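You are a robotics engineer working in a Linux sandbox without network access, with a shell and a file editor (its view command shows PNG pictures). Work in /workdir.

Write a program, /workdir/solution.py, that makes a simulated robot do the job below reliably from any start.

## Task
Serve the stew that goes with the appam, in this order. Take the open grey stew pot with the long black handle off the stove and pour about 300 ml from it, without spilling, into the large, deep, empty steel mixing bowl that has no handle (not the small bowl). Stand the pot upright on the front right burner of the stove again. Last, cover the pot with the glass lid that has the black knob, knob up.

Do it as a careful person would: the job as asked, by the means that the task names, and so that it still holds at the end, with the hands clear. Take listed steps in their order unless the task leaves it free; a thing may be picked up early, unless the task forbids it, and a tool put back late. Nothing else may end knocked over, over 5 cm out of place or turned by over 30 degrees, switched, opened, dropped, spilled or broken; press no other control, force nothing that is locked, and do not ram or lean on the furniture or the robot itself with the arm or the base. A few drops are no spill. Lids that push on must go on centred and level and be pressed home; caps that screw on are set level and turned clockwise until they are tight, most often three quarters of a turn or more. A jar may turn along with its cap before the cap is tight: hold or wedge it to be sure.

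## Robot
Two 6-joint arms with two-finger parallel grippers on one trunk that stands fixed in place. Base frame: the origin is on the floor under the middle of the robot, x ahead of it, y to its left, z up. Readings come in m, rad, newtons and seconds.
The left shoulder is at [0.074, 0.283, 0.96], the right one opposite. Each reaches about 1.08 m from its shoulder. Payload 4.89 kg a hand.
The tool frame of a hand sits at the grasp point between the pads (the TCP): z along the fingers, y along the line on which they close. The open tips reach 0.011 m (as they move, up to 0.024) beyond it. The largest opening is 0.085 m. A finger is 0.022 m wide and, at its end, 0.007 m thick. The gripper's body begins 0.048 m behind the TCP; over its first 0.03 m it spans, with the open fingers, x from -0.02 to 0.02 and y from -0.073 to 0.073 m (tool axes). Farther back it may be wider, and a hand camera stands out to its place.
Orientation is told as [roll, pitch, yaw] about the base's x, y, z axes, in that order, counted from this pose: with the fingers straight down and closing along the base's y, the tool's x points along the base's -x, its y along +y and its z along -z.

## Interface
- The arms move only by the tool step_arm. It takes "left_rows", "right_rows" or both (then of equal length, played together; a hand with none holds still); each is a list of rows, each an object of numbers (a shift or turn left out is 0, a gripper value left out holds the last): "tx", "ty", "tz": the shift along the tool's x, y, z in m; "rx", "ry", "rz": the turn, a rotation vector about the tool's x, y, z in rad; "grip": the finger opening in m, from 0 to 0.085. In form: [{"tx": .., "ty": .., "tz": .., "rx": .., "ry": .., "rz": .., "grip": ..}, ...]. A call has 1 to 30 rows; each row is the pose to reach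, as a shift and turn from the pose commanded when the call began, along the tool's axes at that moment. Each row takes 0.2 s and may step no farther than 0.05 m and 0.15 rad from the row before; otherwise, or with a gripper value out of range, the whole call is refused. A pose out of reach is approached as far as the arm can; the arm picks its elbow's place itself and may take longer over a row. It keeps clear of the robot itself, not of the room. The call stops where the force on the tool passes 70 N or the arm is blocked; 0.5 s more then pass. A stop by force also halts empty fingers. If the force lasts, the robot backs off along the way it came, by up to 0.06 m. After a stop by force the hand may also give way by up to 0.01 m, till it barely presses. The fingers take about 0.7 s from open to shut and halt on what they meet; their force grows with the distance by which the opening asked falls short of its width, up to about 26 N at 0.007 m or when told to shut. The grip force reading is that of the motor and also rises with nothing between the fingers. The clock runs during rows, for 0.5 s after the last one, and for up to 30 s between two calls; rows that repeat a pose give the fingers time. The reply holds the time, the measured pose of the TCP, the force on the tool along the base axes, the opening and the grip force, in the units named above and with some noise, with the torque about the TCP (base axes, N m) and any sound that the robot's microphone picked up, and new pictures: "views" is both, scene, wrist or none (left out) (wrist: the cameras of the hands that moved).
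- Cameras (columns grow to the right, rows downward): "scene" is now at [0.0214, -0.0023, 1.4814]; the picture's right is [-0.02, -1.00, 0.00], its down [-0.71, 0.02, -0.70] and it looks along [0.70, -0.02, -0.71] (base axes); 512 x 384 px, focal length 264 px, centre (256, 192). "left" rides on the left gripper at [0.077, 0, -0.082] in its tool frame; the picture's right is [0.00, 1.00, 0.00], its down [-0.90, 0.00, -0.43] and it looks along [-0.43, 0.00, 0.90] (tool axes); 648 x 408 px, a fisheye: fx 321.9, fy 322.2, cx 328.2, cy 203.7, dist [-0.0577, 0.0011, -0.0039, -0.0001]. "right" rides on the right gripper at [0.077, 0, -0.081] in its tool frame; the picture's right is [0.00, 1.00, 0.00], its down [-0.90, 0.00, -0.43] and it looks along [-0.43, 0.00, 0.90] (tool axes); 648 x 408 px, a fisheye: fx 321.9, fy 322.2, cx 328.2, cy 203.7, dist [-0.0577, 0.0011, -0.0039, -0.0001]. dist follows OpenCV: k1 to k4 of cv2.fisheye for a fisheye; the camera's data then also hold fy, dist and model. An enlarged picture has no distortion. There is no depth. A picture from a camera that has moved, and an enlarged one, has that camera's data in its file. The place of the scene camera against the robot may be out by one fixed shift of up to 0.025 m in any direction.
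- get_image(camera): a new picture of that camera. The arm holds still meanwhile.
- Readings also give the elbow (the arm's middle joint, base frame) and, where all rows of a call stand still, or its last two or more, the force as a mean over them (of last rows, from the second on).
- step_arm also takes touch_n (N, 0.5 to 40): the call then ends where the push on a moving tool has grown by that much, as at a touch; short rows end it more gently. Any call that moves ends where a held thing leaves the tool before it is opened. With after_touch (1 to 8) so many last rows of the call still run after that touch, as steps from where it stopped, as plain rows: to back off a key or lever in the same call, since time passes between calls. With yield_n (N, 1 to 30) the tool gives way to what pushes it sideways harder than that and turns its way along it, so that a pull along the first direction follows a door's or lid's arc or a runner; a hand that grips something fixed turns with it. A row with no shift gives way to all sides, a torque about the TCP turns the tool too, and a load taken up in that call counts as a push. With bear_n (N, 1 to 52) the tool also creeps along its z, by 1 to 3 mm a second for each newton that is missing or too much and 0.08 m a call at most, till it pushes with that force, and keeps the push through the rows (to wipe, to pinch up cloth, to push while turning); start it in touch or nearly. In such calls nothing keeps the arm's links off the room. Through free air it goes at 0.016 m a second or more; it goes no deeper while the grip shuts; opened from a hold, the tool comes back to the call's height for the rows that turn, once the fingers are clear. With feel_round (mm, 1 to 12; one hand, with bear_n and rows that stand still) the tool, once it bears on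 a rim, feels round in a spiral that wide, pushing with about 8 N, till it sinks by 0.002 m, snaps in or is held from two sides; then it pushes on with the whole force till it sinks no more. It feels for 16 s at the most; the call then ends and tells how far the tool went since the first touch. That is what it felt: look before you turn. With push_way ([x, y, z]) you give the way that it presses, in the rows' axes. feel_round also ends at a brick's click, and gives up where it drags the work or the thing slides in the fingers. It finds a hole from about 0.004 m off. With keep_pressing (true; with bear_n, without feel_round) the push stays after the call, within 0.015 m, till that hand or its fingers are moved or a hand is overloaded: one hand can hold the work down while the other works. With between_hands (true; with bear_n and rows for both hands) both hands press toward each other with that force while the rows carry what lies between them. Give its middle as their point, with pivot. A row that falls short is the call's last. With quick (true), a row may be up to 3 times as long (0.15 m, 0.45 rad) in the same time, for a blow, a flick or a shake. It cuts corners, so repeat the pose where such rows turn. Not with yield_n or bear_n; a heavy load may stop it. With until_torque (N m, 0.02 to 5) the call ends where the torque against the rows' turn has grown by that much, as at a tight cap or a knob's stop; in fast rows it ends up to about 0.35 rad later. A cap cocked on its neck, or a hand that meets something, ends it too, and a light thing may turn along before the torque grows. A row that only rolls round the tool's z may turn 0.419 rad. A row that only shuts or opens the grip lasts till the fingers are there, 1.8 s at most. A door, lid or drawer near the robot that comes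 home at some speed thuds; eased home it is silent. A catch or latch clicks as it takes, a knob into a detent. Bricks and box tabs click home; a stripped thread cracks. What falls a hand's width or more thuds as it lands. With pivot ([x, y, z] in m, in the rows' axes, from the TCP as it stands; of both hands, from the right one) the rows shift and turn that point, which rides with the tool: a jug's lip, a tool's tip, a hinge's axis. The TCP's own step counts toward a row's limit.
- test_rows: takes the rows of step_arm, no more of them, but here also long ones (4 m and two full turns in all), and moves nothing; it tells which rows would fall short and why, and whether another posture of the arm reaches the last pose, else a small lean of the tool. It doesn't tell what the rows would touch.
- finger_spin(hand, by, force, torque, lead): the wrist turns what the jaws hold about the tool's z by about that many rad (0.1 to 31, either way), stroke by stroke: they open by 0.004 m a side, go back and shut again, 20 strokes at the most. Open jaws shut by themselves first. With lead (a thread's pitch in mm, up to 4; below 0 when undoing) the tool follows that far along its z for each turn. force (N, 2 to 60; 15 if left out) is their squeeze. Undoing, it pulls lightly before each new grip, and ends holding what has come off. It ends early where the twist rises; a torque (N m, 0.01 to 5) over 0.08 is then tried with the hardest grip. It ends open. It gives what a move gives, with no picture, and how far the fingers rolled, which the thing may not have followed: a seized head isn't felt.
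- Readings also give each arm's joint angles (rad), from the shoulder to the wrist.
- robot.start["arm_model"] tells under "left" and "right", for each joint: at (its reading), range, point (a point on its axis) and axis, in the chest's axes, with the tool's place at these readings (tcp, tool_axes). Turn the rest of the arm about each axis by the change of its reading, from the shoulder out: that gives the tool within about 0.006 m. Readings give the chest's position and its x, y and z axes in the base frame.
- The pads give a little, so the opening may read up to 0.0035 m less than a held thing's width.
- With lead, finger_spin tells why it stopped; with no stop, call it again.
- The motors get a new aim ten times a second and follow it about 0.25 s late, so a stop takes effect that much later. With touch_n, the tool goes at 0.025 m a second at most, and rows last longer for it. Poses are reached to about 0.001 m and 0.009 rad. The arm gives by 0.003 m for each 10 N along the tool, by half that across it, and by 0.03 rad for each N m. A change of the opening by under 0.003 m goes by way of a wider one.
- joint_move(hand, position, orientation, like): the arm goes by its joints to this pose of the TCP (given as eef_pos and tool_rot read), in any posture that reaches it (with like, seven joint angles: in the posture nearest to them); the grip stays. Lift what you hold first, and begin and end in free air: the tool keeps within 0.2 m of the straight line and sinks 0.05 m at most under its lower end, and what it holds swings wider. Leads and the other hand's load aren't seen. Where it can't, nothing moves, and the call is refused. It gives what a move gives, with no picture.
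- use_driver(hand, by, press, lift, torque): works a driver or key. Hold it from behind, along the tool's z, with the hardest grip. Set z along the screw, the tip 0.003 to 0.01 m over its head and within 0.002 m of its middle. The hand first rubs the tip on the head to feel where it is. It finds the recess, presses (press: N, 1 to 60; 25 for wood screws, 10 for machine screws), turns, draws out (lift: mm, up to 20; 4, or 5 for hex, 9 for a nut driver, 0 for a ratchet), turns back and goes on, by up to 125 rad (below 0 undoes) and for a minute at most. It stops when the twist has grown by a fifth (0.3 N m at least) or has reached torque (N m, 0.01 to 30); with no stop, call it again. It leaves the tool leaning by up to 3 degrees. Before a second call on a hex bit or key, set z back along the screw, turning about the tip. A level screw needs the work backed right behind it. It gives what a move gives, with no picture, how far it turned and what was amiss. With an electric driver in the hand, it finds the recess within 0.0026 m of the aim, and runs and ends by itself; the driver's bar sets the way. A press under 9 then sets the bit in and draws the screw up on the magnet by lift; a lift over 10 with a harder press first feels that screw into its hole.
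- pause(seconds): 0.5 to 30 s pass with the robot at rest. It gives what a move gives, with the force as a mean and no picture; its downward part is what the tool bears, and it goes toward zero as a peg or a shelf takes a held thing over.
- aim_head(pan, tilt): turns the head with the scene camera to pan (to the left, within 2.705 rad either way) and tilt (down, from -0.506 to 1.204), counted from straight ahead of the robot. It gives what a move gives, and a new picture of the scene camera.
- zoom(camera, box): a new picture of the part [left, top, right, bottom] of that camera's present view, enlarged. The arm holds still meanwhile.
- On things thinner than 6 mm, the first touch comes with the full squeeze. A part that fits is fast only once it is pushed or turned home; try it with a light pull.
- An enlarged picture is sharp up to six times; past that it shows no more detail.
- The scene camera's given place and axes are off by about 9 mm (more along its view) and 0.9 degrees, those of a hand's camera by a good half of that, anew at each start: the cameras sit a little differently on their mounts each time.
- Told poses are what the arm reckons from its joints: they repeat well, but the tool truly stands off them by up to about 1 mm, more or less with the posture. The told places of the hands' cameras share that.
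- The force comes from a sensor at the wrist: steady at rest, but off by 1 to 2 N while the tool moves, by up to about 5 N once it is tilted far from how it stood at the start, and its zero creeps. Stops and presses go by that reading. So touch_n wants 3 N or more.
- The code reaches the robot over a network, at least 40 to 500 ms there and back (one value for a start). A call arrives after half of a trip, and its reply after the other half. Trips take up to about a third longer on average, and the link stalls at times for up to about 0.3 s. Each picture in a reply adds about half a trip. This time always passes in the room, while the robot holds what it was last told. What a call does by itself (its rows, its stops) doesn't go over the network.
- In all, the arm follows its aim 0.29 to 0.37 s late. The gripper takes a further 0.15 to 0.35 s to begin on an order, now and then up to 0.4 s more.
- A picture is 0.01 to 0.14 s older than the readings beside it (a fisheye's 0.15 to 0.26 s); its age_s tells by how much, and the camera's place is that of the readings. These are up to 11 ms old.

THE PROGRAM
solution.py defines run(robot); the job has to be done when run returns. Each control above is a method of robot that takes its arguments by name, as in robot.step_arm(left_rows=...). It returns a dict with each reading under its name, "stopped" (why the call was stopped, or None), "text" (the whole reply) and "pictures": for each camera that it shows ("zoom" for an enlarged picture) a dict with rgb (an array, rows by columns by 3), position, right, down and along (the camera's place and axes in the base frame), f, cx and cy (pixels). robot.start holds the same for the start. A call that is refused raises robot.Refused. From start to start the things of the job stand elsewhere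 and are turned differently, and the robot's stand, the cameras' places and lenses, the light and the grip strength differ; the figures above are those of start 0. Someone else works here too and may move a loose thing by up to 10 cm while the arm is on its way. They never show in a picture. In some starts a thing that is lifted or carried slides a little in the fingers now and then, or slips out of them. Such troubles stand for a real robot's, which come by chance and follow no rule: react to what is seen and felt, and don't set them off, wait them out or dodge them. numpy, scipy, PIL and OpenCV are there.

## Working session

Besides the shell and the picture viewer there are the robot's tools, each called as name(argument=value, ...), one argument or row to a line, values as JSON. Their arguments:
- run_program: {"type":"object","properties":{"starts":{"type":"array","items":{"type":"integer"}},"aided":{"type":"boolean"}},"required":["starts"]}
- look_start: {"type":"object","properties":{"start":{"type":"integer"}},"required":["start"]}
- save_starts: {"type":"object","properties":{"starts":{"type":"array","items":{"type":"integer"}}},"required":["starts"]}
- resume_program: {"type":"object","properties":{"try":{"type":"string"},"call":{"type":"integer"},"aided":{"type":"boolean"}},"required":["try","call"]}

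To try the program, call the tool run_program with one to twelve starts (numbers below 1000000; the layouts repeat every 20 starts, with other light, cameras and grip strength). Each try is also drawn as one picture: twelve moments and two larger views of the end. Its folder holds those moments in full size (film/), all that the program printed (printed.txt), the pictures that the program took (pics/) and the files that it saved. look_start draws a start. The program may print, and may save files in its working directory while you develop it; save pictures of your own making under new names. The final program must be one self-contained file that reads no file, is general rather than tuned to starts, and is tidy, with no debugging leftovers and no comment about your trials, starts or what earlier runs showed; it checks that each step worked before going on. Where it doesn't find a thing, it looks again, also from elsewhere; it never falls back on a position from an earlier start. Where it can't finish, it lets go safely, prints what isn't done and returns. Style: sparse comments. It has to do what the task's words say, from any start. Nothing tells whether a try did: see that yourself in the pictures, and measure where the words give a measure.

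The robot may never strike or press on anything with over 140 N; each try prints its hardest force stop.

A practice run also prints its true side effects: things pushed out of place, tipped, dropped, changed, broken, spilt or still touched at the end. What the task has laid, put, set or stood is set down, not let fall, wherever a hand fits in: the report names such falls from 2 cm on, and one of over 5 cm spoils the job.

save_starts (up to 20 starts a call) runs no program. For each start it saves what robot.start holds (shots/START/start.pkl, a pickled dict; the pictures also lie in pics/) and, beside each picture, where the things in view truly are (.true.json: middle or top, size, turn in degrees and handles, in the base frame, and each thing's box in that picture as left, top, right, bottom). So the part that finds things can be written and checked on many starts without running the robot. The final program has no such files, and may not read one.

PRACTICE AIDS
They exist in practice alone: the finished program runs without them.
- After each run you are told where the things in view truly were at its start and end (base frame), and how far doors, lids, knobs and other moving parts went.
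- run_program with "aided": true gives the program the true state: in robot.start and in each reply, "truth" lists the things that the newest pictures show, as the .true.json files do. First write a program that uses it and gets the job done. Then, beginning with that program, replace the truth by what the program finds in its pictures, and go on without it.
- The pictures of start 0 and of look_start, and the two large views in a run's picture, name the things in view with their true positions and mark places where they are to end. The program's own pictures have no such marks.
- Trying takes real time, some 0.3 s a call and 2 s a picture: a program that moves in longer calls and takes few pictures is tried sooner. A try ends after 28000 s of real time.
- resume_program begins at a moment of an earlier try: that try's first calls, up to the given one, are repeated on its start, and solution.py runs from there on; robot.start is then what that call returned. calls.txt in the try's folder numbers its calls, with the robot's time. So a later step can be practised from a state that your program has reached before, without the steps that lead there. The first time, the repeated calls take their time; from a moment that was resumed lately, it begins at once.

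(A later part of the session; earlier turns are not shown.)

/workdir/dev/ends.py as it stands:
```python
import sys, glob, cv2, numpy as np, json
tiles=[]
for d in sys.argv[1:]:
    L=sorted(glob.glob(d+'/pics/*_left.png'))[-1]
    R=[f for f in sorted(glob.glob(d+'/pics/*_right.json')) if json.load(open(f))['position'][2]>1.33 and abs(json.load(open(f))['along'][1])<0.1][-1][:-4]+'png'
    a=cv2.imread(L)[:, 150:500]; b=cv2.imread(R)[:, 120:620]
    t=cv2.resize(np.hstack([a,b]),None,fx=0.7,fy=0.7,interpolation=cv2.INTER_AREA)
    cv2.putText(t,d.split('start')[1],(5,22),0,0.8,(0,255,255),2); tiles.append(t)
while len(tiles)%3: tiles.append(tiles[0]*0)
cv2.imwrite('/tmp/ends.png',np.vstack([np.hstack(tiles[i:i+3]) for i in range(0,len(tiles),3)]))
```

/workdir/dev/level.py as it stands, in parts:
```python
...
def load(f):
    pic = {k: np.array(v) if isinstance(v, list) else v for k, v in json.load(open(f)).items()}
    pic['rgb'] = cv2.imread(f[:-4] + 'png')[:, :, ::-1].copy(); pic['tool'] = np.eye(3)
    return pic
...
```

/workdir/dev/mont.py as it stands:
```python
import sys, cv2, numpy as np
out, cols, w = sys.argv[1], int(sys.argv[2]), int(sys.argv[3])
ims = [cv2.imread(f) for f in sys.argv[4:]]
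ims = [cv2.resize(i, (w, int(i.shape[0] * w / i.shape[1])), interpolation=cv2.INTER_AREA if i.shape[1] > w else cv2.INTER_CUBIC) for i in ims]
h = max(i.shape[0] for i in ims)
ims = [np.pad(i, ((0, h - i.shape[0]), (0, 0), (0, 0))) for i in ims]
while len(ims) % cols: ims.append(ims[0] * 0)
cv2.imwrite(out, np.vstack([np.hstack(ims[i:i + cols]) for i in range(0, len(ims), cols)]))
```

View /tmp/ends.png

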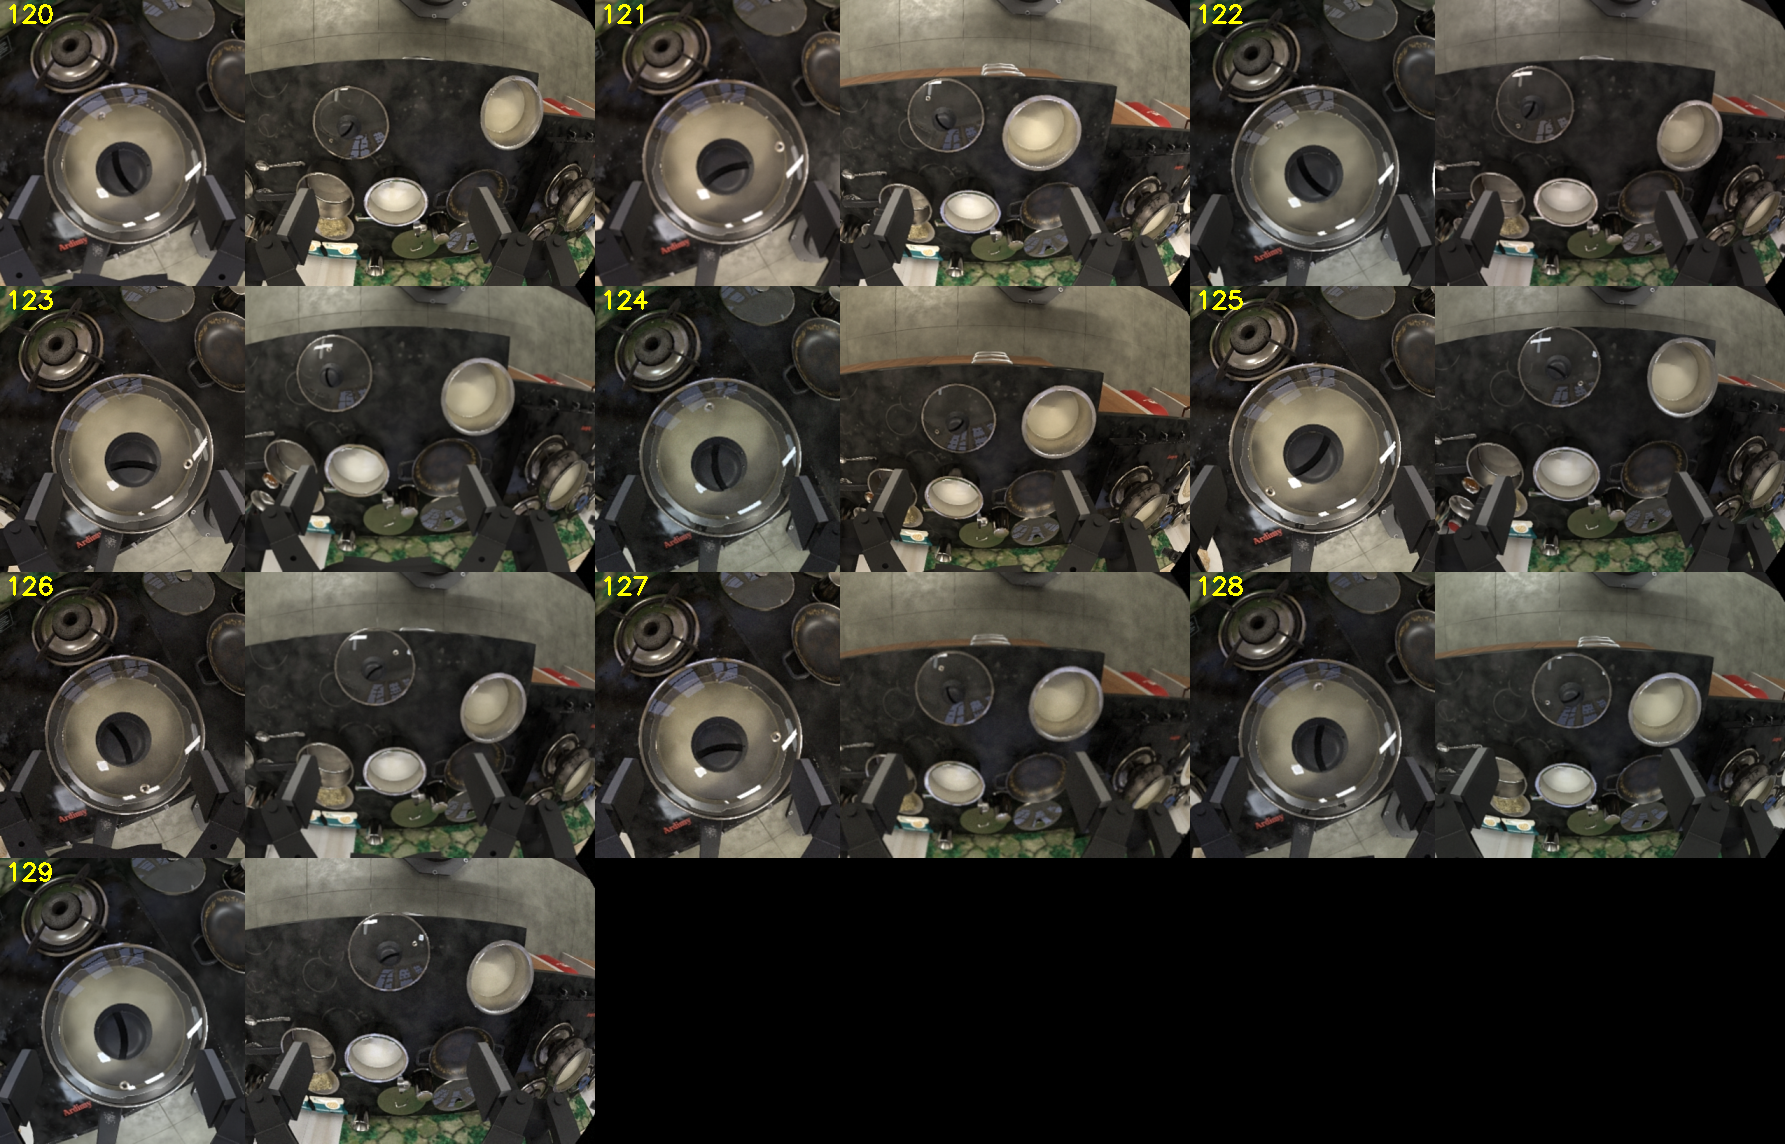

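run_program(
  starts=[110,118,130,131,132,133,134,135,136,137,138,139],
)

```text
start 110: the program ran to its end; ended at 334 s after 180 calls; force stops 0; side effects: none; picture: runs/048_start110/film.png
truly, at the start (base frame, m): stew pot middle [0.743, 0.255, 0.985], turned -90.0 degrees; steel mixing bowl middle [0.565, -0.088, 0.847], turned -142.0 degrees; large glass lid middle [0.551, -0.442, 0.829], turned -78.0 degrees
truly, at the end (base frame, m): stew pot middle [0.761, 0.266, 0.985], turned -103.0 degrees; steel mixing bowl middle [0.565, -0.088, 0.847], turned -142.0 degrees; large glass lid middle [0.791, 0.249, 1.051], turned -33.0 degrees; pan support middle [0.792, 0.249, 0.917], turned -44.0 degrees; burner head middle [0.792, 0.25, 0.909], turned 48.0 degrees; pan support middle [1.027, 0.25, 0.916], turned -60.0 degrees; burner head middle [1.027, 0.25, 0.909], turned 0.0 degrees; front right burner knob middle [0.616, 0.24, 0.854], turned to 0.0 degrees (shut 0.0, open 150.0); back right burner knob middle [0.616, 0.36, 0.854], turned to 0.0 degrees (shut 0.0, open 150.0); fluted dinner plate middle [0.758, 0.621, 0.949], turned -90.0 degrees; appam pancake middle [0.756, 0.625, 0.948]; pan support middle [0.792, 0.6, 0.916], turned -70.0 degrees; back left burner knob middle [0.616, 0.49, 0.854], turned to 150.0 degrees (shut 0.0, open 150.0); burner head middle [0.792, 0.6, 0.909], turned -30.0 degrees
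truly, parts that move: front right burner knob turns from 0 (shut) to 150 (open) degrees: 0 at the start, 0 to 0 on the way, 0 at the end; back right burner knob turns from 0 (shut) to 150 (open) degrees: 0 at the start, 0 to 0 on the way, 0 at the end; back left burner knob turns from 0 (shut) to 150 (open) degrees: 150 at the start, 150 to 150 on the way, 150 at the end; front left burner knob turns from 0 (shut) to 150 (open) degrees: 0 at the start, 0 to 0 on the way, 0 at the end; top drawer slides from 0 (shut) to 475 (open) mm: 0 at the start, 0 to 0 on the way, 0 at the end; second drawer slides from 0 (shut) to 475 (open) mm: 0 at the start, 0 to 0 on the way, 0 at the end
Trouble: the lid doesn't hang free
Done: about 300 ml served, the pot is back on its burner and covered.

start 118: the program ran to its end; ended at 245 s after 134 calls; force stops 0; side effects: none; picture: runs/048_start118/film.png
truly, at the start (base frame, m): stew pot middle [0.793, 0.304, 0.985], turned -90.0 degrees; steel mixing bowl middle [0.589, 0.002, 0.847], turned 168.0 degrees; large glass lid middle [0.591, -0.32, 0.829], turned -160.0 degrees; front right burner knob middle [0.666, 0.29, 0.854], turned to 0.0 degrees (shut 0.0, open 150.0); back right burner knob middle [0.666, 0.41, 0.854], turned to 0.0 degrees (shut 0.0, open 150.0)
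truly, at the end (base frame, m): stew pot middle [0.806, 0.306, 0.985], turned -92.0 degrees; steel mixing bowl middle [0.589, 0.002, 0.847], turned 168.0 degrees; large glass lid middle [0.842, 0.294, 1.051], turned -115.0 degrees; pan support middle [0.844, 0.298, 0.917], turned -44.0 degrees; burner head middle [0.842, 0.3, 0.909], turned 48.0 degrees; pan support middle [1.077, 0.3, 0.916], turned -60.0 degrees; burner head middle [1.077, 0.3, 0.909], turned 0.0 degrees; front right burner knob middle [0.666, 0.29, 0.854], turned to 0.0 degrees (shut 0.0, open 150.0); back right burner knob middle [0.666, 0.41, 0.854], turned to 0.0 degrees (shut 0.0, open 150.0); fluted dinner plate middle [0.808, 0.671, 0.949], turned -90.0 degrees; back left burner knob middle [0.666, 0.54, 0.854], turned to 150.0 degrees (shut 0.0, open 150.0); appam pancake middle [0.806, 0.675, 0.948]
truly, parts that move: front right burner knob turns from 0 (shut) to 150 (open) degrees: 0 at the start, 0 to 0 on the way, 0 at the end; back right burner knob turns from 0 (shut) to 150 (open) degrees: 0 at the start, 0 to 0 on the way, 0 at the end; back left burner knob turns from 0 (shut) to 150 (open) degrees: 150 at the start, 150 to 150 on the way, 150 at the end; front left burner knob turns from 0 (shut) to 150 (open) degrees: 0 at the start, 0 to 0 on the way, 0 at the end; top drawer slides from 0 (shut) to 475 (open) mm: 0 at the start, 0 to 0 on the way, 0 at the end; second drawer slides from 0 (shut) to 475 (open) mm: 0 at the start, 0 to 0 on the way, 0 at the end
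Done: about 300 ml served, the pot is back on its burner and covered.

start 130: the program ran to its end; ended at 285 s after 158 calls; force stops 0; side effects: none; picture: runs/048_start130/film.png
truly, at the start (base frame, m): stew pot middle [0.743, 0.254, 0.985], turned -90.0 degrees; steel mixing bowl middle [0.565, -0.088, 0.847], turned -142.0 degrees; large glass lid middle [0.551, -0.442, 0.829], turned -78.0 degrees
truly, at the end (base frame, m): stew pot middle [0.76, 0.267, 0.985], turned -103.0 degrees; steel mixing bowl middle [0.565, -0.088, 0.847], turned -142.0 degrees; large glass lid middle [0.796, 0.246, 1.051], turned -34.0 degrees; pan support middle [0.792, 0.249, 0.917], turned -44.0 degrees; burner head middle [0.792, 0.25, 0.909], turned 48.0 degrees; pan support middle [1.027, 0.25, 0.916], turned -60.0 degrees; burner head middle [1.027, 0.25, 0.909], turned 0.0 degrees; front right burner knob middle [0.616, 0.24, 0.854], turned to 0.0 degrees (shut 0.0, open 150.0); back right burner knob middle [0.616, 0.36, 0.854], turned to 0.0 degrees (shut 0.0, open 150.0); fluted dinner plate middle [0.758, 0.621, 0.949], turned -90.0 degrees; appam pancake middle [0.756, 0.625, 0.948]; pan support middle [0.792, 0.6, 0.916], turned -70.0 degrees; back left burner knob middle [0.616, 0.49, 0.854], turned to 150.0 degrees (shut 0.0, open 150.0)
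truly, parts that move: front right burner knob turns from 0 (shut) to 150 (open) degrees: 0 at the start, 0 to 0 on the way, 0 at the end; back right burner knob turns from 0 (shut) to 150 (open) degrees: 0 at the start, 0 to 0 on the way, 0 at the end; back left burner knob turns from 0 (shut) to 150 (open) degrees: 150 at the start, 150 to 150 on the way, 150 at the end; front left burner knob turns from 0 (shut) to 150 (open) degrees: 0 at the start, 0 to 0 on the way, 0 at the end; top drawer slides from 0 (shut) to 475 (open) mm: 0 at the start, 0 to 0 on the way, 0 at the end; second drawer slides from 0 (shut) to 475 (open) mm: 0 at the start, 0 to 0 on the way, 0 at the end
Done: about 300 ml served, the pot is back on its burner and covered.

start 131: the program ran to its end; ended at 288 s after 155 calls; force stops 0; side effects: none; picture: runs/048_start131/film.png
truly, at the start (base frame, m): stew pot middle [0.743, 0.304, 0.985], turned -90.0 degrees; steel mixing bowl middle [0.529, -0.115, 0.847], turned 176.0 degrees; large glass lid middle [0.554, -0.424, 0.829], turned 164.0 degrees; front right burner knob middle [0.616, 0.29, 0.854], turned to 0.0 degrees (shut 0.0, open 150.0); back right burner knob middle [0.616, 0.41, 0.854], turned to 0.0 degrees (shut 0.0, open 150.0); pan support middle [0.792, 0.3, 0.917], turned -44.0 degrees; burner head middle [0.792, 0.3, 0.909], turned 48.0 degrees
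truly, at the end (base frame, m): stew pot middle [0.758, 0.312, 0.985], turned -94.0 degrees; steel mixing bowl middle [0.529, -0.115, 0.847], turned 176.0 degrees; large glass lid middle [0.792, 0.295, 1.052], turned -146.0 degrees; pan support middle [0.792, 0.3, 0.917], turned -44.0 degrees; burner head middle [0.792, 0.3, 0.909], turned 48.0 degrees; pan support middle [1.027, 0.3, 0.916], turned -60.0 degrees; burner head middle [1.027, 0.3, 0.909], turned 0.0 degrees; front right burner knob middle [0.616, 0.29, 0.854], turned to 0.0 degrees (shut 0.0, open 150.0); back right burner knob middle [0.616, 0.41, 0.854], turned to 0.0 degrees (shut 0.0, open 150.0); fluted dinner plate middle [0.758, 0.671, 0.949], turned -90.0 degrees; appam pancake middle [0.756, 0.675, 0.948]; pan support middle [0.792, 0.65, 0.916], turned -70.0 degrees
truly, parts that move: front right burner knob turns from 0 (shut) to 150 (open) degrees: 0 at the start, 0 to 0 on the way, 0 at the end; back right burner knob turns from 0 (shut) to 150 (open) degrees: 0 at the start, 0 to 0 on the way, 0 at the end; back left burner knob turns from 0 (shut) to 150 (open) degrees: 150 at the start, 150 to 150 on the way, 150 at the end; front left burner knob turns from 0 (shut) to 150 (open) degrees: 0 at the start, 0 to 0 on the way, 0 at the end; top drawer slides from 0 (shut) to 475 (open) mm: 0 at the start, 0 to 0 on the way, 0 at the end; second drawer slides from 0 (shut) to 475 (open) mm: 0 at the start, 0 to 0 on the way, 0 at the end
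Done: about 300 ml served, the pot is back on its burner and covered.

start 132: the program ran to its end; ended at 236 s after 134 calls; force stops 0; side effects: none; picture: runs/048_start132/film.png
truly, at the start (base frame, m): stew pot middle [0.693, 0.354, 0.985], turned -90.0 degrees; steel mixing bowl middle [0.509, 0.049, 0.847], turned 168.0 degrees; large glass lid middle [0.514, -0.362, 0.829], turned 11.0 degrees; front right burner knob middle [0.566, 0.34, 0.854], turned to 0.0 degrees (shut 0.0, open 150.0); back right burner knob middle [0.566, 0.46, 0.854], turned to 0.0 degrees (shut 0.0, open 150.0); pan support middle [0.742, 0.35, 0.917], turned -44.0 degrees
truly, at the end (base frame, m): stew pot middle [0.706, 0.363, 0.985], turned -93.0 degrees; steel mixing bowl middle [0.509, 0.049, 0.847], turned 168.0 degrees; front right burner top [0.742, 0.35, 0.941], turned -90.0 degrees; large glass lid middle [0.742, 0.347, 1.051], turned 64.0 degrees; pan support middle [0.743, 0.349, 0.917], turned -44.0 degrees; burner head middle [0.742, 0.35, 0.909], turned 48.0 degrees; pan support middle [0.977, 0.35, 0.916], turned -60.0 degrees; burner head middle [0.977, 0.35, 0.909], turned 0.0 degrees; front right burner knob middle [0.566, 0.34, 0.854], turned to 0.0 degrees (shut 0.0, open 150.0); back right burner knob middle [0.566, 0.46, 0.854], turned to 0.0 degrees (shut 0.0, open 150.0); fluted dinner plate middle [0.708, 0.721, 0.949], turned -90.0 degrees; appam pancake middle [0.706, 0.725, 0.948]; pan support middle [0.742, 0.7, 0.916], turned -70.0 degrees; back left burner knob middle [0.566, 0.59, 0.854], turned to 150.0 degrees (shut 0.0, open 150.0)
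truly, parts that move: front right burner knob turns from 0 (shut) to 150 (open) degrees: 0 at the start, 0 to 0 on the way, 0 at the end; back right burner knob turns from 0 (shut) to 150 (open) degrees: 0 at the start, 0 to 0 on the way, 0 at the end; back left burner knob turns from 0 (shut) to 150 (open) degrees: 150 at the start, 150 to 150 on the way, 150 at the end; front left burner knob turns from 0 (shut) to 150 (open) degrees: 0 at the start, 0 to 0 on the way, 0 at the end; top drawer slides from 0 (shut) to 475 (open) mm: 0 at the start, 0 to 0 on the way, 0 at the end; second drawer slides from 0 (shut) to 475 (open) mm: 0 at the start, 0 to 0 on the way, 0 at the end
Done: about 300 ml served, the pot is back on its burner and covered.

start 133: the program ran to its end; ended at 254 s after 140 calls; force stops 0; side effects: none; picture: runs/048_start133/film.png
truly, at the start (base frame, m): stew pot middle [0.693, 0.354, 0.985], turned -90.0 degrees; steel mixing bowl middle [0.504, 0.027, 0.847], turned -44.0 degrees; large glass lid middle [0.499, -0.283, 0.829], turned 14.0 degrees; back right burner knob middle [0.566, 0.46, 0.854], turned to 0.0 degrees (shut 0.0, open 150.0); front right burner knob middle [0.566, 0.34, 0.854], turned to 0.0 degrees (shut 0.0, open 150.0); pan support middle [0.742, 0.35, 0.917], turned -44.0 degrees; burner head middle [0.742, 0.35, 0.909], turned 48.0 degrees; back left burner knob middle [0.566, 0.59, 0.854], turned to 150.0 degrees (shut 0.0, open 150.0); fluted dinner plate middle [0.708, 0.721, 0.949], turned -90.0 degrees; appam pancake middle [0.706, 0.725, 0.948]
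truly, at the end (base frame, m): stew pot middle [0.708, 0.363, 0.985], turned -93.0 degrees; steel mixing bowl middle [0.504, 0.027, 0.847], turned -44.0 degrees; front right burner top [0.742, 0.35, 0.941], turned -90.0 degrees; large glass lid middle [0.742, 0.348, 1.052], turned 69.0 degrees; pan support middle [0.742, 0.351, 0.917], turned -44.0 degrees; burner head middle [0.742, 0.35, 0.909], turned 48.0 degrees; pan support middle [0.977, 0.35, 0.916], turned -60.0 degrees; burner head middle [0.977, 0.35, 0.909], turned 0.0 degrees; front right burner knob middle [0.566, 0.34, 0.854], turned to 0.0 degrees (shut 0.0, open 150.0); back right burner knob middle [0.566, 0.46, 0.854], turned to 0.0 degrees (shut 0.0, open 150.0); fluted dinner plate middle [0.708, 0.721, 0.949], turned -90.0 degrees; appam pancake middle [0.706, 0.725, 0.948]; pan support middle [0.742, 0.7, 0.916], turned -70.0 degrees
truly, parts that move: back right burner knob turns from 0 (shut) to 150 (open) degrees: 0 at the start, 0 to 0 on the way, 0 at the end; front right burner knob turns from 0 (shut) to 150 (open) degrees: 0 at the start, 0 to 0 on the way, 0 at the end; back left burner knob turns from 0 (shut) to 150 (open) degrees: 150 at the start, 150 to 150 on the way, 150 at the end; front left burner knob turns from 0 (shut) to 150 (open) degrees: 0 at the start, 0 to 0 on the way, 0 at the end; top drawer slides from 0 (shut) to 475 (open) mm: 0 at the start, 0 to 0 on the way, 0 at the end; second drawer slides from 0 (shut) to 475 (open) mm: 0 at the start, 0 to 0 on the way, 0 at the end
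Done: about 300 ml served, the pot is back on its burner and covered.

start 134: the program ran to its end; ended at 258 s after 143 calls; force stops 0; side effects: none; picture: runs/048_start134/film.png
truly, at the start (base frame, m): stew pot middle [0.743, 0.255, 0.985], turned -90.0 degrees; steel mixing bowl middle [0.541, -0.079, 0.847], turned -175.0 degrees; large glass lid middle [0.572, -0.392, 0.829], turned -100.0 degrees
truly, at the end (base frame, m): stew pot middle [0.76, 0.268, 0.985], turned -103.0 degrees; steel mixing bowl middle [0.541, -0.079, 0.847], turned -175.0 degrees; large glass lid middle [0.791, 0.247, 1.051], turned -60.0 degrees; pan support middle [0.792, 0.25, 0.917], turned -44.0 degrees; burner head middle [0.792, 0.25, 0.909], turned 48.0 degrees; pan support middle [1.027, 0.25, 0.916], turned -60.0 degrees; burner head middle [1.027, 0.25, 0.909], turned 0.0 degrees; front right burner knob middle [0.616, 0.24, 0.854], turned to 0.0 degrees (shut 0.0, open 150.0); back right burner knob middle [0.616, 0.36, 0.854], turned to 0.0 degrees (shut 0.0, open 150.0); fluted dinner plate middle [0.758, 0.621, 0.949], turned -90.0 degrees; appam pancake middle [0.756, 0.625, 0.948]; pan support middle [0.792, 0.6, 0.916], turned -70.0 degrees
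truly, parts that move: front right burner knob turns from 0 (shut) to 150 (open) degrees: 0 at the start, 0 to 0 on the way, 0 at the end; back right burner knob turns from 0 (shut) to 150 (open) degrees: 0 at the start, 0 to 0 on the way, 0 at the end; back left burner knob turns from 0 (shut) to 150 (open) degrees: 150 at the start, 150 to 150 on the way, 150 at the end; front left burner knob turns from 0 (shut) to 150 (open) degrees: 0 at the start, 0 to 0 on the way, 0 at the end; top drawer slides from 0 (shut) to 475 (open) mm: 0 at the start, 0 to 0 on the way, 0 at the end; second drawer slides from 0 (shut) to 475 (open) mm: 0 at the start, 0 to 0 on the way, 0 at the end
Done: about 300 ml served, the pot is back on its burner and covered.

start 135: the program ran to its end; ended at 290 s after 158 calls; force stops 0; side effects: none; picture: runs/048_start135/film.png
truly, at the start (base frame, m): stew pot middle [0.743, 0.254, 0.985], turned -90.0 degrees; steel mixing bowl middle [0.571, -0.129, 0.847], turned 87.0 degrees; large glass lid middle [0.547, -0.566, 0.829], turned -47.0 degrees; front right burner knob middle [0.616, 0.24, 0.854], turned to 0.0 degrees (shut 0.0, open 150.0); back right burner knob middle [0.616, 0.36, 0.854], turned to 0.0 degrees (shut 0.0, open 150.0); pan support middle [0.792, 0.25, 0.917], turned -44.0 degrees; burner head middle [0.792, 0.25, 0.909], turned 48.0 degrees
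truly, at the end (base frame, m): stew pot middle [0.76, 0.268, 0.985], turned -103.0 degrees; steel mixing bowl middle [0.571, -0.129, 0.847], turned 87.0 degrees; large glass lid middle [0.793, 0.248, 1.052], turned -2.0 degrees; pan support middle [0.792, 0.25, 0.917], turned -44.0 degrees; burner head middle [0.792, 0.25, 0.909], turned 48.0 degrees; pan support middle [1.027, 0.25, 0.916], turned -60.0 degrees; burner head middle [1.027, 0.25, 0.909], turned 0.0 degrees; front right burner knob middle [0.616, 0.24, 0.854], turned to 0.0 degrees (shut 0.0, open 150.0); back right burner knob middle [0.616, 0.36, 0.854], turned to 0.0 degrees (shut 0.0, open 150.0); fluted dinner plate middle [0.758, 0.621, 0.949], turned -90.0 degrees; appam pancake middle [0.756, 0.625, 0.948]; pan support middle [0.792, 0.6, 0.916], turned -70.0 degrees; back left burner knob middle [0.616, 0.49, 0.854], turned to 150.0 degrees (shut 0.0, open 150.0); burner head middle [0.792, 0.6, 0.909], turned -30.0 degrees
truly, parts that move: front right burner knob turns from 0 (shut) to 150 (open) degrees: 0 at the start, 0 to 0 on the way, 0 at the end; back right burner knob turns from 0 (shut) to 150 (open) degrees: 0 at the start, 0 to 0 on the way, 0 at the end; back left burner knob turns from 0 (shut) to 150 (open) degrees: 150 at the start, 150 to 150 on the way, 150 at the end; front left burner knob turns from 0 (shut) to 150 (open) degrees: 0 at the start, 0 to 0 on the way, 0 at the end; top drawer slides from 0 (shut) to 475 (open) mm: 0 at the start, 0 to 0 on the way, 0 at the end; second drawer slides from 0 (shut) to 475 (open) mm: 0 at the start, 0 to 0 on the way, 0 at the end
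Done: about 300 ml served, the pot is back on its burner and covered.

start 136: the program ran to its end; ended at 265 s after 134 calls; force stops 0; side effects: none; picture: runs/048_start136/film.png
truly, at the start (base frame, m): stew pot middle [0.743, 0.305, 0.985], turned -90.0 degrees; steel mixing bowl middle [0.563, -0.041, 0.847], turned 159.0 degrees; large glass lid middle [0.541, -0.33, 0.829], turned -32.0 degrees
truly, at the end (base frame, m): stew pot middle [0.758, 0.313, 0.985], turned -98.0 degrees; steel mixing bowl middle [0.563, -0.041, 0.847], turned 159.0 degrees; large glass lid middle [0.792, 0.296, 1.052], turned 20.0 degrees; pan support middle [0.793, 0.299, 0.917], turned -44.0 degrees; burner head middle [0.792, 0.3, 0.909], turned 48.0 degrees; pan support middle [1.027, 0.3, 0.916], turned -60.0 degrees; burner head middle [1.027, 0.3, 0.909], turned 0.0 degrees; front right burner knob middle [0.616, 0.29, 0.854], turned to 0.0 degrees (shut 0.0, open 150.0); back right burner knob middle [0.616, 0.41, 0.854], turned to 0.0 degrees (shut 0.0, open 150.0); fluted dinner plate middle [0.758, 0.671, 0.949], turned -90.0 degrees
truly, parts that move: front right burner knob turns from 0 (shut) to 150 (open) degrees: 0 at the start, 0 to 0 on the way, 0 at the end; back right burner knob turns from 0 (shut) to 150 (open) degrees: 0 at the start, 0 to 0 on the way, 0 at the end; back left burner knob turns from 0 (shut) to 150 (open) degrees: 150 at the start, 150 to 150 on the way, 150 at the end; front left burner knob turns from 0 (shut) to 150 (open) degrees: 0 at the start, 0 to 0 on the way, 0 at the end; top drawer slides from 0 (shut) to 475 (open) mm: 0 at the start, 0 to 0 on the way, 0 at the end; second drawer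 slides from 0 (shut) to 475 (open) mm: 0 at the start, 0 to 0 on the way, 0 at the end
Done: about 300 ml served, the pot is back on its burner and covered.

start 137: the program ran to its end; ended at 315 s after 178 calls; force stops 0; side effects: none; picture: runs/048_start137/film.png
truly, at the start (base frame, m): stew pot middle [0.793, 0.355, 0.985], turned -90.0 degrees; steel mixing bowl middle [0.577, 0.056, 0.847], turned 159.0 degrees; large glass lid middle [0.607, -0.475, 0.829], turned -98.0 degrees; front right burner knob middle [0.666, 0.34, 0.854], turned to 0.0 degrees (shut 0.0, open 150.0); back right burner knob middle [0.666, 0.46, 0.854], turned to 0.0 degrees (shut 0.0, open 150.0)
truly, at the end (base frame, m): stew pot middle [0.808, 0.364, 0.985], turned -97.0 degrees; steel mixing bowl middle [0.577, 0.056, 0.847], turned 159.0 degrees; front right burner top [0.842, 0.35, 0.941], turned -90.0 degrees; large glass lid middle [0.845, 0.348, 1.051], turned -51.0 degrees; pan support middle [0.842, 0.349, 0.917], turned -44.0 degrees; burner head middle [0.842, 0.35, 0.909], turned 48.0 degrees; pan support middle [1.077, 0.35, 0.916], turned -60.0 degrees; burner head middle [1.077, 0.35, 0.909], turned 0.0 degrees; front right burner knob middle [0.666, 0.34, 0.854], turned to 0.0 degrees (shut 0.0, open 150.0); back right burner knob middle [0.666, 0.46, 0.854], turned to 0.0 degrees (shut 0.0, open 150.0); fluted dinner plate middle [0.808, 0.721, 0.949], turned -90.0 degrees; appam pancake middle [0.806, 0.725, 0.948]; pan support middle [0.842, 0.7, 0.916], turned -70.0 degrees; back left burner knob middle [0.666, 0.59, 0.854], turned to 150.0 degrees (shut 0.0, open 150.0)
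truly, parts that move: front right burner knob turns from 0 (shut) to 150 (open) degrees: 0 at the start, 0 to 0 on the way, 0 at the end; back right burner knob turns from 0 (shut) to 150 (open) degrees: 0 at the start, 0 to 0 on the way, 0 at the end; back left burner knob turns from 0 (shut) to 150 (open) degrees: 150 at the start, 150 to 150 on the way, 150 at the end; front left burner knob turns from 0 (shut) to 150 (open) degrees: 0 at the start, 0 to 0 on the way, 0 at the end; top drawer slides from 0 (shut) to 475 (open) mm: 0 at the start, 0 to 0 on the way, 0 at the end; second drawer slides from 0 (shut) to 475 (open) mm: 0 at the start, 0 to 0 on the way, 0 at the end
Trouble: left hand: stopped in row 12 (left hand): the held thing left the tool; the commanded pose is now the measured one
Done: about 300 ml served, the pot is back on its burner and covered.

start 138: the program ran to its end; ended at 254 s after 134 calls; force stops 0; side effects: none; picture: runs/048_start138/film.png
truly, at the start (base frame, m): stew pot middle [0.793, 0.304, 0.985], turned -90.0 degrees; steel mixing bowl middle [0.589, 0.002, 0.847], turned 168.0 degrees; large glass lid middle [0.591, -0.32, 0.829], turned -160.0 degrees
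truly, at the end (base frame, m): stew pot middle [0.808, 0.31, 0.985], turned -94.0 degrees; steel mixing bowl middle [0.589, 0.002, 0.847], turned 168.0 degrees; large glass lid middle [0.843, 0.296, 1.052], turned -111.0 degrees; pan support middle [0.842, 0.298, 0.917], turned -44.0 degrees; burner head middle [0.842, 0.3, 0.909], turned 48.0 degrees; pan support middle [1.077, 0.3, 0.916], turned -60.0 degrees; burner head middle [1.077, 0.3, 0.909], turned 0.0 degrees; front right burner knob middle [0.666, 0.29, 0.854], turned to 0.0 degrees (shut 0.0, open 150.0); back right burner knob middle [0.666, 0.41, 0.854], turned to 0.0 degrees (shut 0.0, open 150.0); fluted dinner plate middle [0.808, 0.671, 0.949], turned -90.0 degrees
truly, parts that move: front right burner knob turns from 0 (shut) to 150 (open) degrees: 0 at the start, 0 to 0 on the way, 0 at the end; back right burner knob turns from 0 (shut) to 150 (open) degrees: 0 at the start, 0 to 0 on the way, 0 at the end; back left burner knob turns from 0 (shut) to 150 (open) degrees: 150 at the start, 150 to 150 on the way, 150 at the end; front left burner knob turns from 0 (shut) to 150 (open) degrees: 0 at the start, 0 to 0 on the way, 0 at the end; top drawer slides from 0 (shut) to 475 (open) mm: 0 at the start, 0 to 0 on the way, 0 at the end; second drawer slides from 0 (shut) to 475 (open) mm: 0 at the start, 0 to 0 on the way, 0 at the end
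Done: about 300 ml served, the pot is back on its burner and covered.

start 139: the program ran to its end; ended at 296 s after 134 calls; force stops 0; side effects: none; picture: runs/048_start139/film.png
truly, at the start (base frame, m): stew pot middle [0.743, 0.304, 0.985], turned -90.0 degrees; steel mixing bowl middle [0.522, -0.017, 0.847], turned -10.0 degrees; large glass lid middle [0.556, -0.268, 0.829], turned -175.0 degrees
truly, at the end (base frame, m): stew pot middle [0.759, 0.312, 0.985], turned -94.0 degrees; steel mixing bowl middle [0.522, -0.017, 0.847], turned -10.0 degrees; large glass lid middle [0.792, 0.299, 1.052], turned -131.0 degrees; pan support middle [0.792, 0.3, 0.917], turned -44.0 degrees; burner head middle [0.792, 0.3, 0.909], turned 48.0 degrees; pan support middle [1.027, 0.3, 0.916], turned -60.0 degrees; burner head middle [1.027, 0.3, 0.909], turned 0.0 degrees; front right burner knob middle [0.616, 0.29, 0.854], turned to 0.0 degrees (shut 0.0, open 150.0); back right burner knob middle [0.616, 0.41, 0.854], turned to 0.0 degrees (shut 0.0, open 150.0); fluted dinner plate middle [0.758, 0.671, 0.949], turned -90.0 degrees; appam pancake middle [0.756, 0.675, 0.948]; pan support middle [0.792, 0.65, 0.916], turned -70.0 degrees; back left burner knob middle [0.616, 0.54, 0.854], turned to 150.0 degrees (shut 0.0, open 150.0); burner head middle [0.792, 0.65, 0.909], turned -30.0 degrees
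truly, parts that move: front right burner knob turns from 0 (shut) to 150 (open) degrees: 0 at the start, 0 to 0 on the way, 0 at the end; back right burner knob turns from 0 (shut) to 150 (open) degrees: 0 at the start, 0 to 0 on the way, 0 at the end; back left burner knob turns from 0 (shut) to 150 (open) degrees: 150 at the start, 150 to 150 on the way, 150 at the end; front left burner knob turns from 0 (shut) to 150 (open) degrees: 0 at the start, 0 to 0 on the way, 0 at the end; top drawer slides from 0 (shut) to 475 (open) mm: 0 at the start, 0 to 0 on the way, 0 at the end; second drawer slides from 0 (shut) to 475 (open) mm: 0 at the start, 0 to 0 on the way, 0 at the end
Done: about 300 ml served, the pot is back on its burner and covered.
```

```bash
cd /workdir; export OMP_NUM_THREADS=1; python dev/level.py runs/048_*; python dev/ends.py runs/048_*; cmp solution.py dev/final_047.py && echo same; grep -n '#' solution.py
```

```text
runs/048_start110 depth 29.6 -> 41.0 mm (seen 1.00 0.98)  level (calibrated) says 288 ml, program says ['300']
runs/048_start118 depth 27.8 -> 38.7 mm (seen 1.00 0.99)  level (calibrated) says 271 ml, program says ['300']
runs/048_start130 depth 29.4 -> 41.3 mm (seen 1.00 0.99)  level (calibrated) says 300 ml, program says ['300']
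runs/048_start131 depth 29.0 -> 40.9 mm (seen 1.00 0.99)  level (calibrated) says 299 ml, program says ['300']
runs/048_start132 depth 30.0 -> 41.7 mm (seen 1.00 0.99)  level (calibrated) says 296 ml, program says ['300']
runs/048_start133 depth 43.5 -> 41.8 mm (seen 0.63 0.99)  level (calibrated) says -45 ml, program says ['300']
runs/048_start134 depth 28.7 -> 40.5 mm (seen 1.00 0.99)  level (calibrated) says 296 ml, program says ['300']
runs/048_start135 depth 28.8 -> 39.9 mm (seen 1.00 1.00)  level (calibrated) says 278 ml, program says ['300']
runs/048_start136 depth 30.3 -> 42.3 mm (seen 1.00 0.98)  level (calibrated) says 305 ml, program says ['300']
runs/048_start137 depth 28.8 -> 40.2 mm (seen 1.00 0.98)  level (calibrated) says 286 ml, program says ['300']
runs/048_start138 depth 28.4 -> 40.2 mm (seen 1.00 0.98)  level (calibrated) says 295 ml, program says ['300']
runs/048_start139 depth 28.6 -> 40.4 mm (seen 1.00 0.99)  level (calibrated) says 296 ml, program says ['300']
same
11:# Sizes of the things (m), and the heights at which their outlines are searched for.
18:# The stew: the portion (ml), what has left the pot at a tilt (degrees), and how it is weighed.
63:# ---------------------------------------------------------------- seeing
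132:    line_width = 0.0        # of the bright line that it shows as; 0 for the edge of a bright thing
133:    turns = (0.0,)          # about its axis, worth trying when matching it
375:# ---------------------------------------------------------------- moving
543:# ---------------------------------------------------------------- the job
545:# Joint angles that turn the left wrist over, from fingers down to fingers level.
555:SPARE_YAW = 8.0     # room that the wrist keeps from the forearm, in case the pot turns in the fingers
593:    # ---- finding things
681:    # ---- the pot
726:        hand.move(*grip.pose(grip.WALL - 0.004, below), step=0.001, touch=3)     # the pot may give way instead
884:    # ---- the lid
```

View /tmp/ends.png

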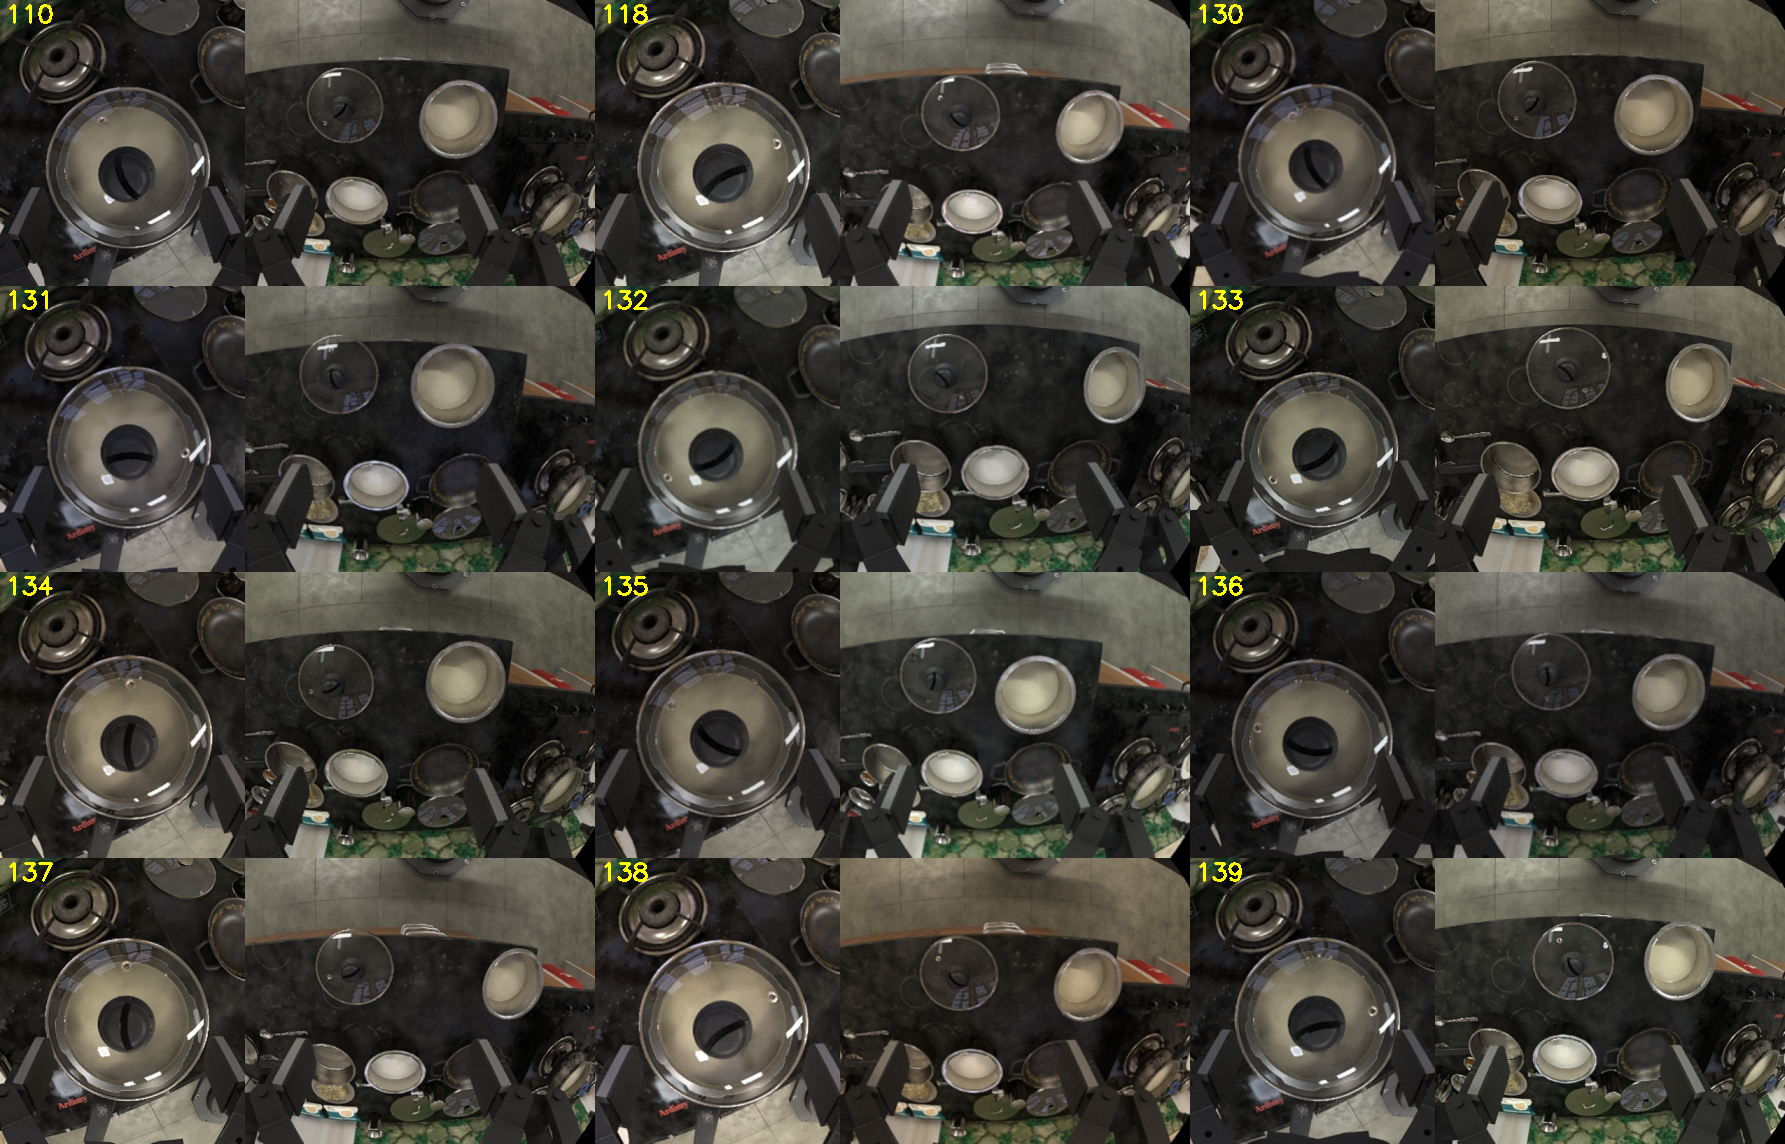

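```bash
cd /workdir; cat dev/level.py; ls runs/048_start133/pics | grep png | tr '\n' ' '; python dev/mont.py /tmp/m.png 4 400 $(ls runs/048_start133/pics/*_left.png | sed -n 2,3p) $(ls runs/048_start133/pics/*_zoom.png | head -6)
```

```text
"""Independent check of the amount: stew depth below the rim in the first and last stove picture of a try."""
import sys, glob, json, re
exec(open('/workdir/src/a_geom.py').read())
def load(f):
    pic = {k: np.array(v) if isinstance(v, list) else v for k, v in json.load(open(f)).items()}
    pic['rgb'] = cv2.imread(f[:-4] + 'png')[:, :, ::-1].copy(); pic['tool'] = np.eye(3)
    return pic
def wall(d): return 0.084 + (d - 0.027) * 0.33
def depth(pic, pot):
    ways = heading(np.radians(np.arange(360.0))); ds = np.arange(0.015, 0.055, 0.0001)
    P = pot.centre - ds[:, None, None] * UP + wall(ds)[:, None, None] * ways
    t = (pot.centre[2] - P[-60, :, 2]) / (pic['position'][2] - P[-60, :, 2])
    Q = P[-60] + t[:, None] * (pic['position'] - P[-60])
    vis = np.hypot(*(Q - pot.centre)[:, :2].T) < 0.06
    g = np.nan_to_num(gaussian_filter(sample(pic, P[:, vis], 0.7), (5, 1), order=(1, 0)))
    k = np.median(g, 1).argmax()
    return ds[k]
for run in sys.argv[1:]:
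    out = []
    files = [f for f in sorted(glob.glob(run + '/pics/*_zoom.json'))]
    way = np.array([0.1, 0.24, -0.28])
    pics = [p for p in map(load, files) if p['position'][1] < 0.2 and p['position'][0] > 0.55 and abs(p['position'][2] - 1.31) < 0.015 and p['along'][0] > 0.15]
    for pic in (pics[0], pics[-1]):
        fits = [Pot(pic['position'] + way + s, rot(UP * np.radians(140))).find(pic).find(pic, 0.008) for s in ([0, 0, 0], [0.012, 0.005, 0])]
        pot = max(fits, key=lambda p: p.seen); out.append((depth(pic, pot), pot.seen))
    (d0, s0), (d1, s1) = out
    said = re.findall(r'about (\d+) ml', open(run + '/printed.txt').read())
    print(run, 'depth %.1f -> %.1f mm (seen %.2f %.2f)  level (calibrated) says %.0f ml, program says %s' % (d0 * 1e3, d1 * 1e3, s0, s1, np.pi * wall((d0 + d1) / 2) ** 2 * (d1 - d0) * 1e6 / 0.937, said[-1:] ))
000_left.png 000_right.png 000_scene.png 002_right.png 005_right.png 009_left.png 012_zoom.png 014_zoom.png 017_zoom.png 032_zoom.png 033_zoom.png 041_zoom.png 056_zoom.png 058_right.png 062_zoom.png 064_right.png 075_right.png 076_zoom.png 079_zoom.png 089_right.png 090_zoom.png 093_zoom.png 106_zoom.png 109_zoom.png 118_zoom.png 135_left.png 137_right.png 139_right.png 145_left.png 148_left.png 151_left.png 168_left.png 
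```

View /tmp/m.png

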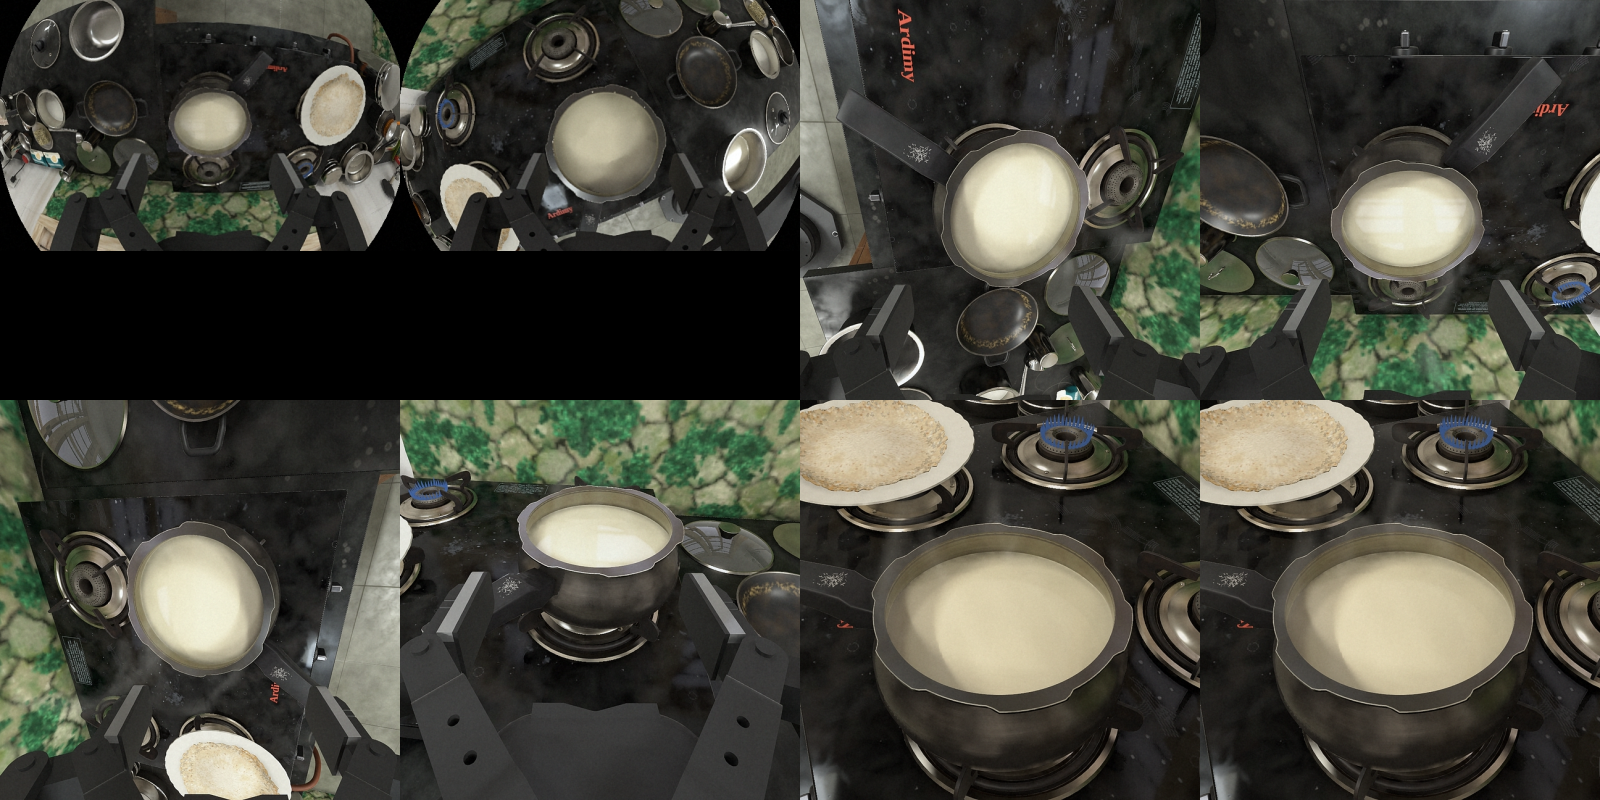

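```bash
cd /workdir; export OMP_NUM_THREADS=1; python - <<'E'
import glob, json
for f in sorted(glob.glob('runs/048_start133/pics/*_zoom.json')):
    p=json.load(open(f))
    if p['position'][1] < 0.2 and p['position'][0] > 0.55 and abs(p['position'][2] - 1.31) < 0.015 and p['along'][0] > 0.15: print(f, p['position'], p['along'])
E
sed "s/p\['along'\]\[0\] > 0.15\]/p['along'][0] > 0.15 and p['along'][1] > 0.5 and abs(p['right'][2]) < 0.05]/" dev/level.py > /tmp/level2.py; sed -i "s/    files = \[f for f in sorted(glob.glob(run + '\/pics\/\*_zoom.json'))\]/    files = sorted(glob.glob(run + '\/pics\/*_zoom.json'))[4:]/" /tmp/level2.py; python /tmp/level2.py runs/048_start133 runs/048_start132; cmp solution.py dev/final_047.py && echo same
```

```text
runs/048_start133/pics/106_zoom.json [0.6284, 0.1023, 1.3093] [0.277, 0.6673, -0.6914]
runs/048_start133/pics/109_zoom.json [0.6284, 0.1021, 1.3092] [0.2784, 0.6677, -0.6904]
runs/048_start133/pics/118_zoom.json [0.6277, 0.1017, 1.3095] [0.2789, 0.668, -0.6899]
runs/048_start133 depth 43.5 -> 41.8 mm (seen 0.63 0.99)  level (calibrated) says -45 ml, program says ['300']
runs/048_start132 depth 30.0 -> 41.7 mm (seen 1.00 0.99)  level (calibrated) says 296 ml, program says ['300']
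same
```

```bash
cd /workdir; export OMP_NUM_THREADS=1; python -c "
import json; p=json.load(open('runs/048_start133/pics/033_zoom.json')); print(p['position'], p['along'])"
sed "s/^    pics = \[p for p in map.*/    pics = [load(run + '\/pics\/033_zoom.json'), load(run + '\/pics\/118_zoom.json')]/" dev/level.py > /tmp/level2.py; python /tmp/level2.py runs/048_start133
```

```text
[0.6269, 0.1059, 1.2942] [0.2774, 0.6658, -0.6926]
runs/048_start133 depth 29.6 -> 41.8 mm (seen 1.00 0.99)  level (calibrated) says 309 ml, program says ['300']
```

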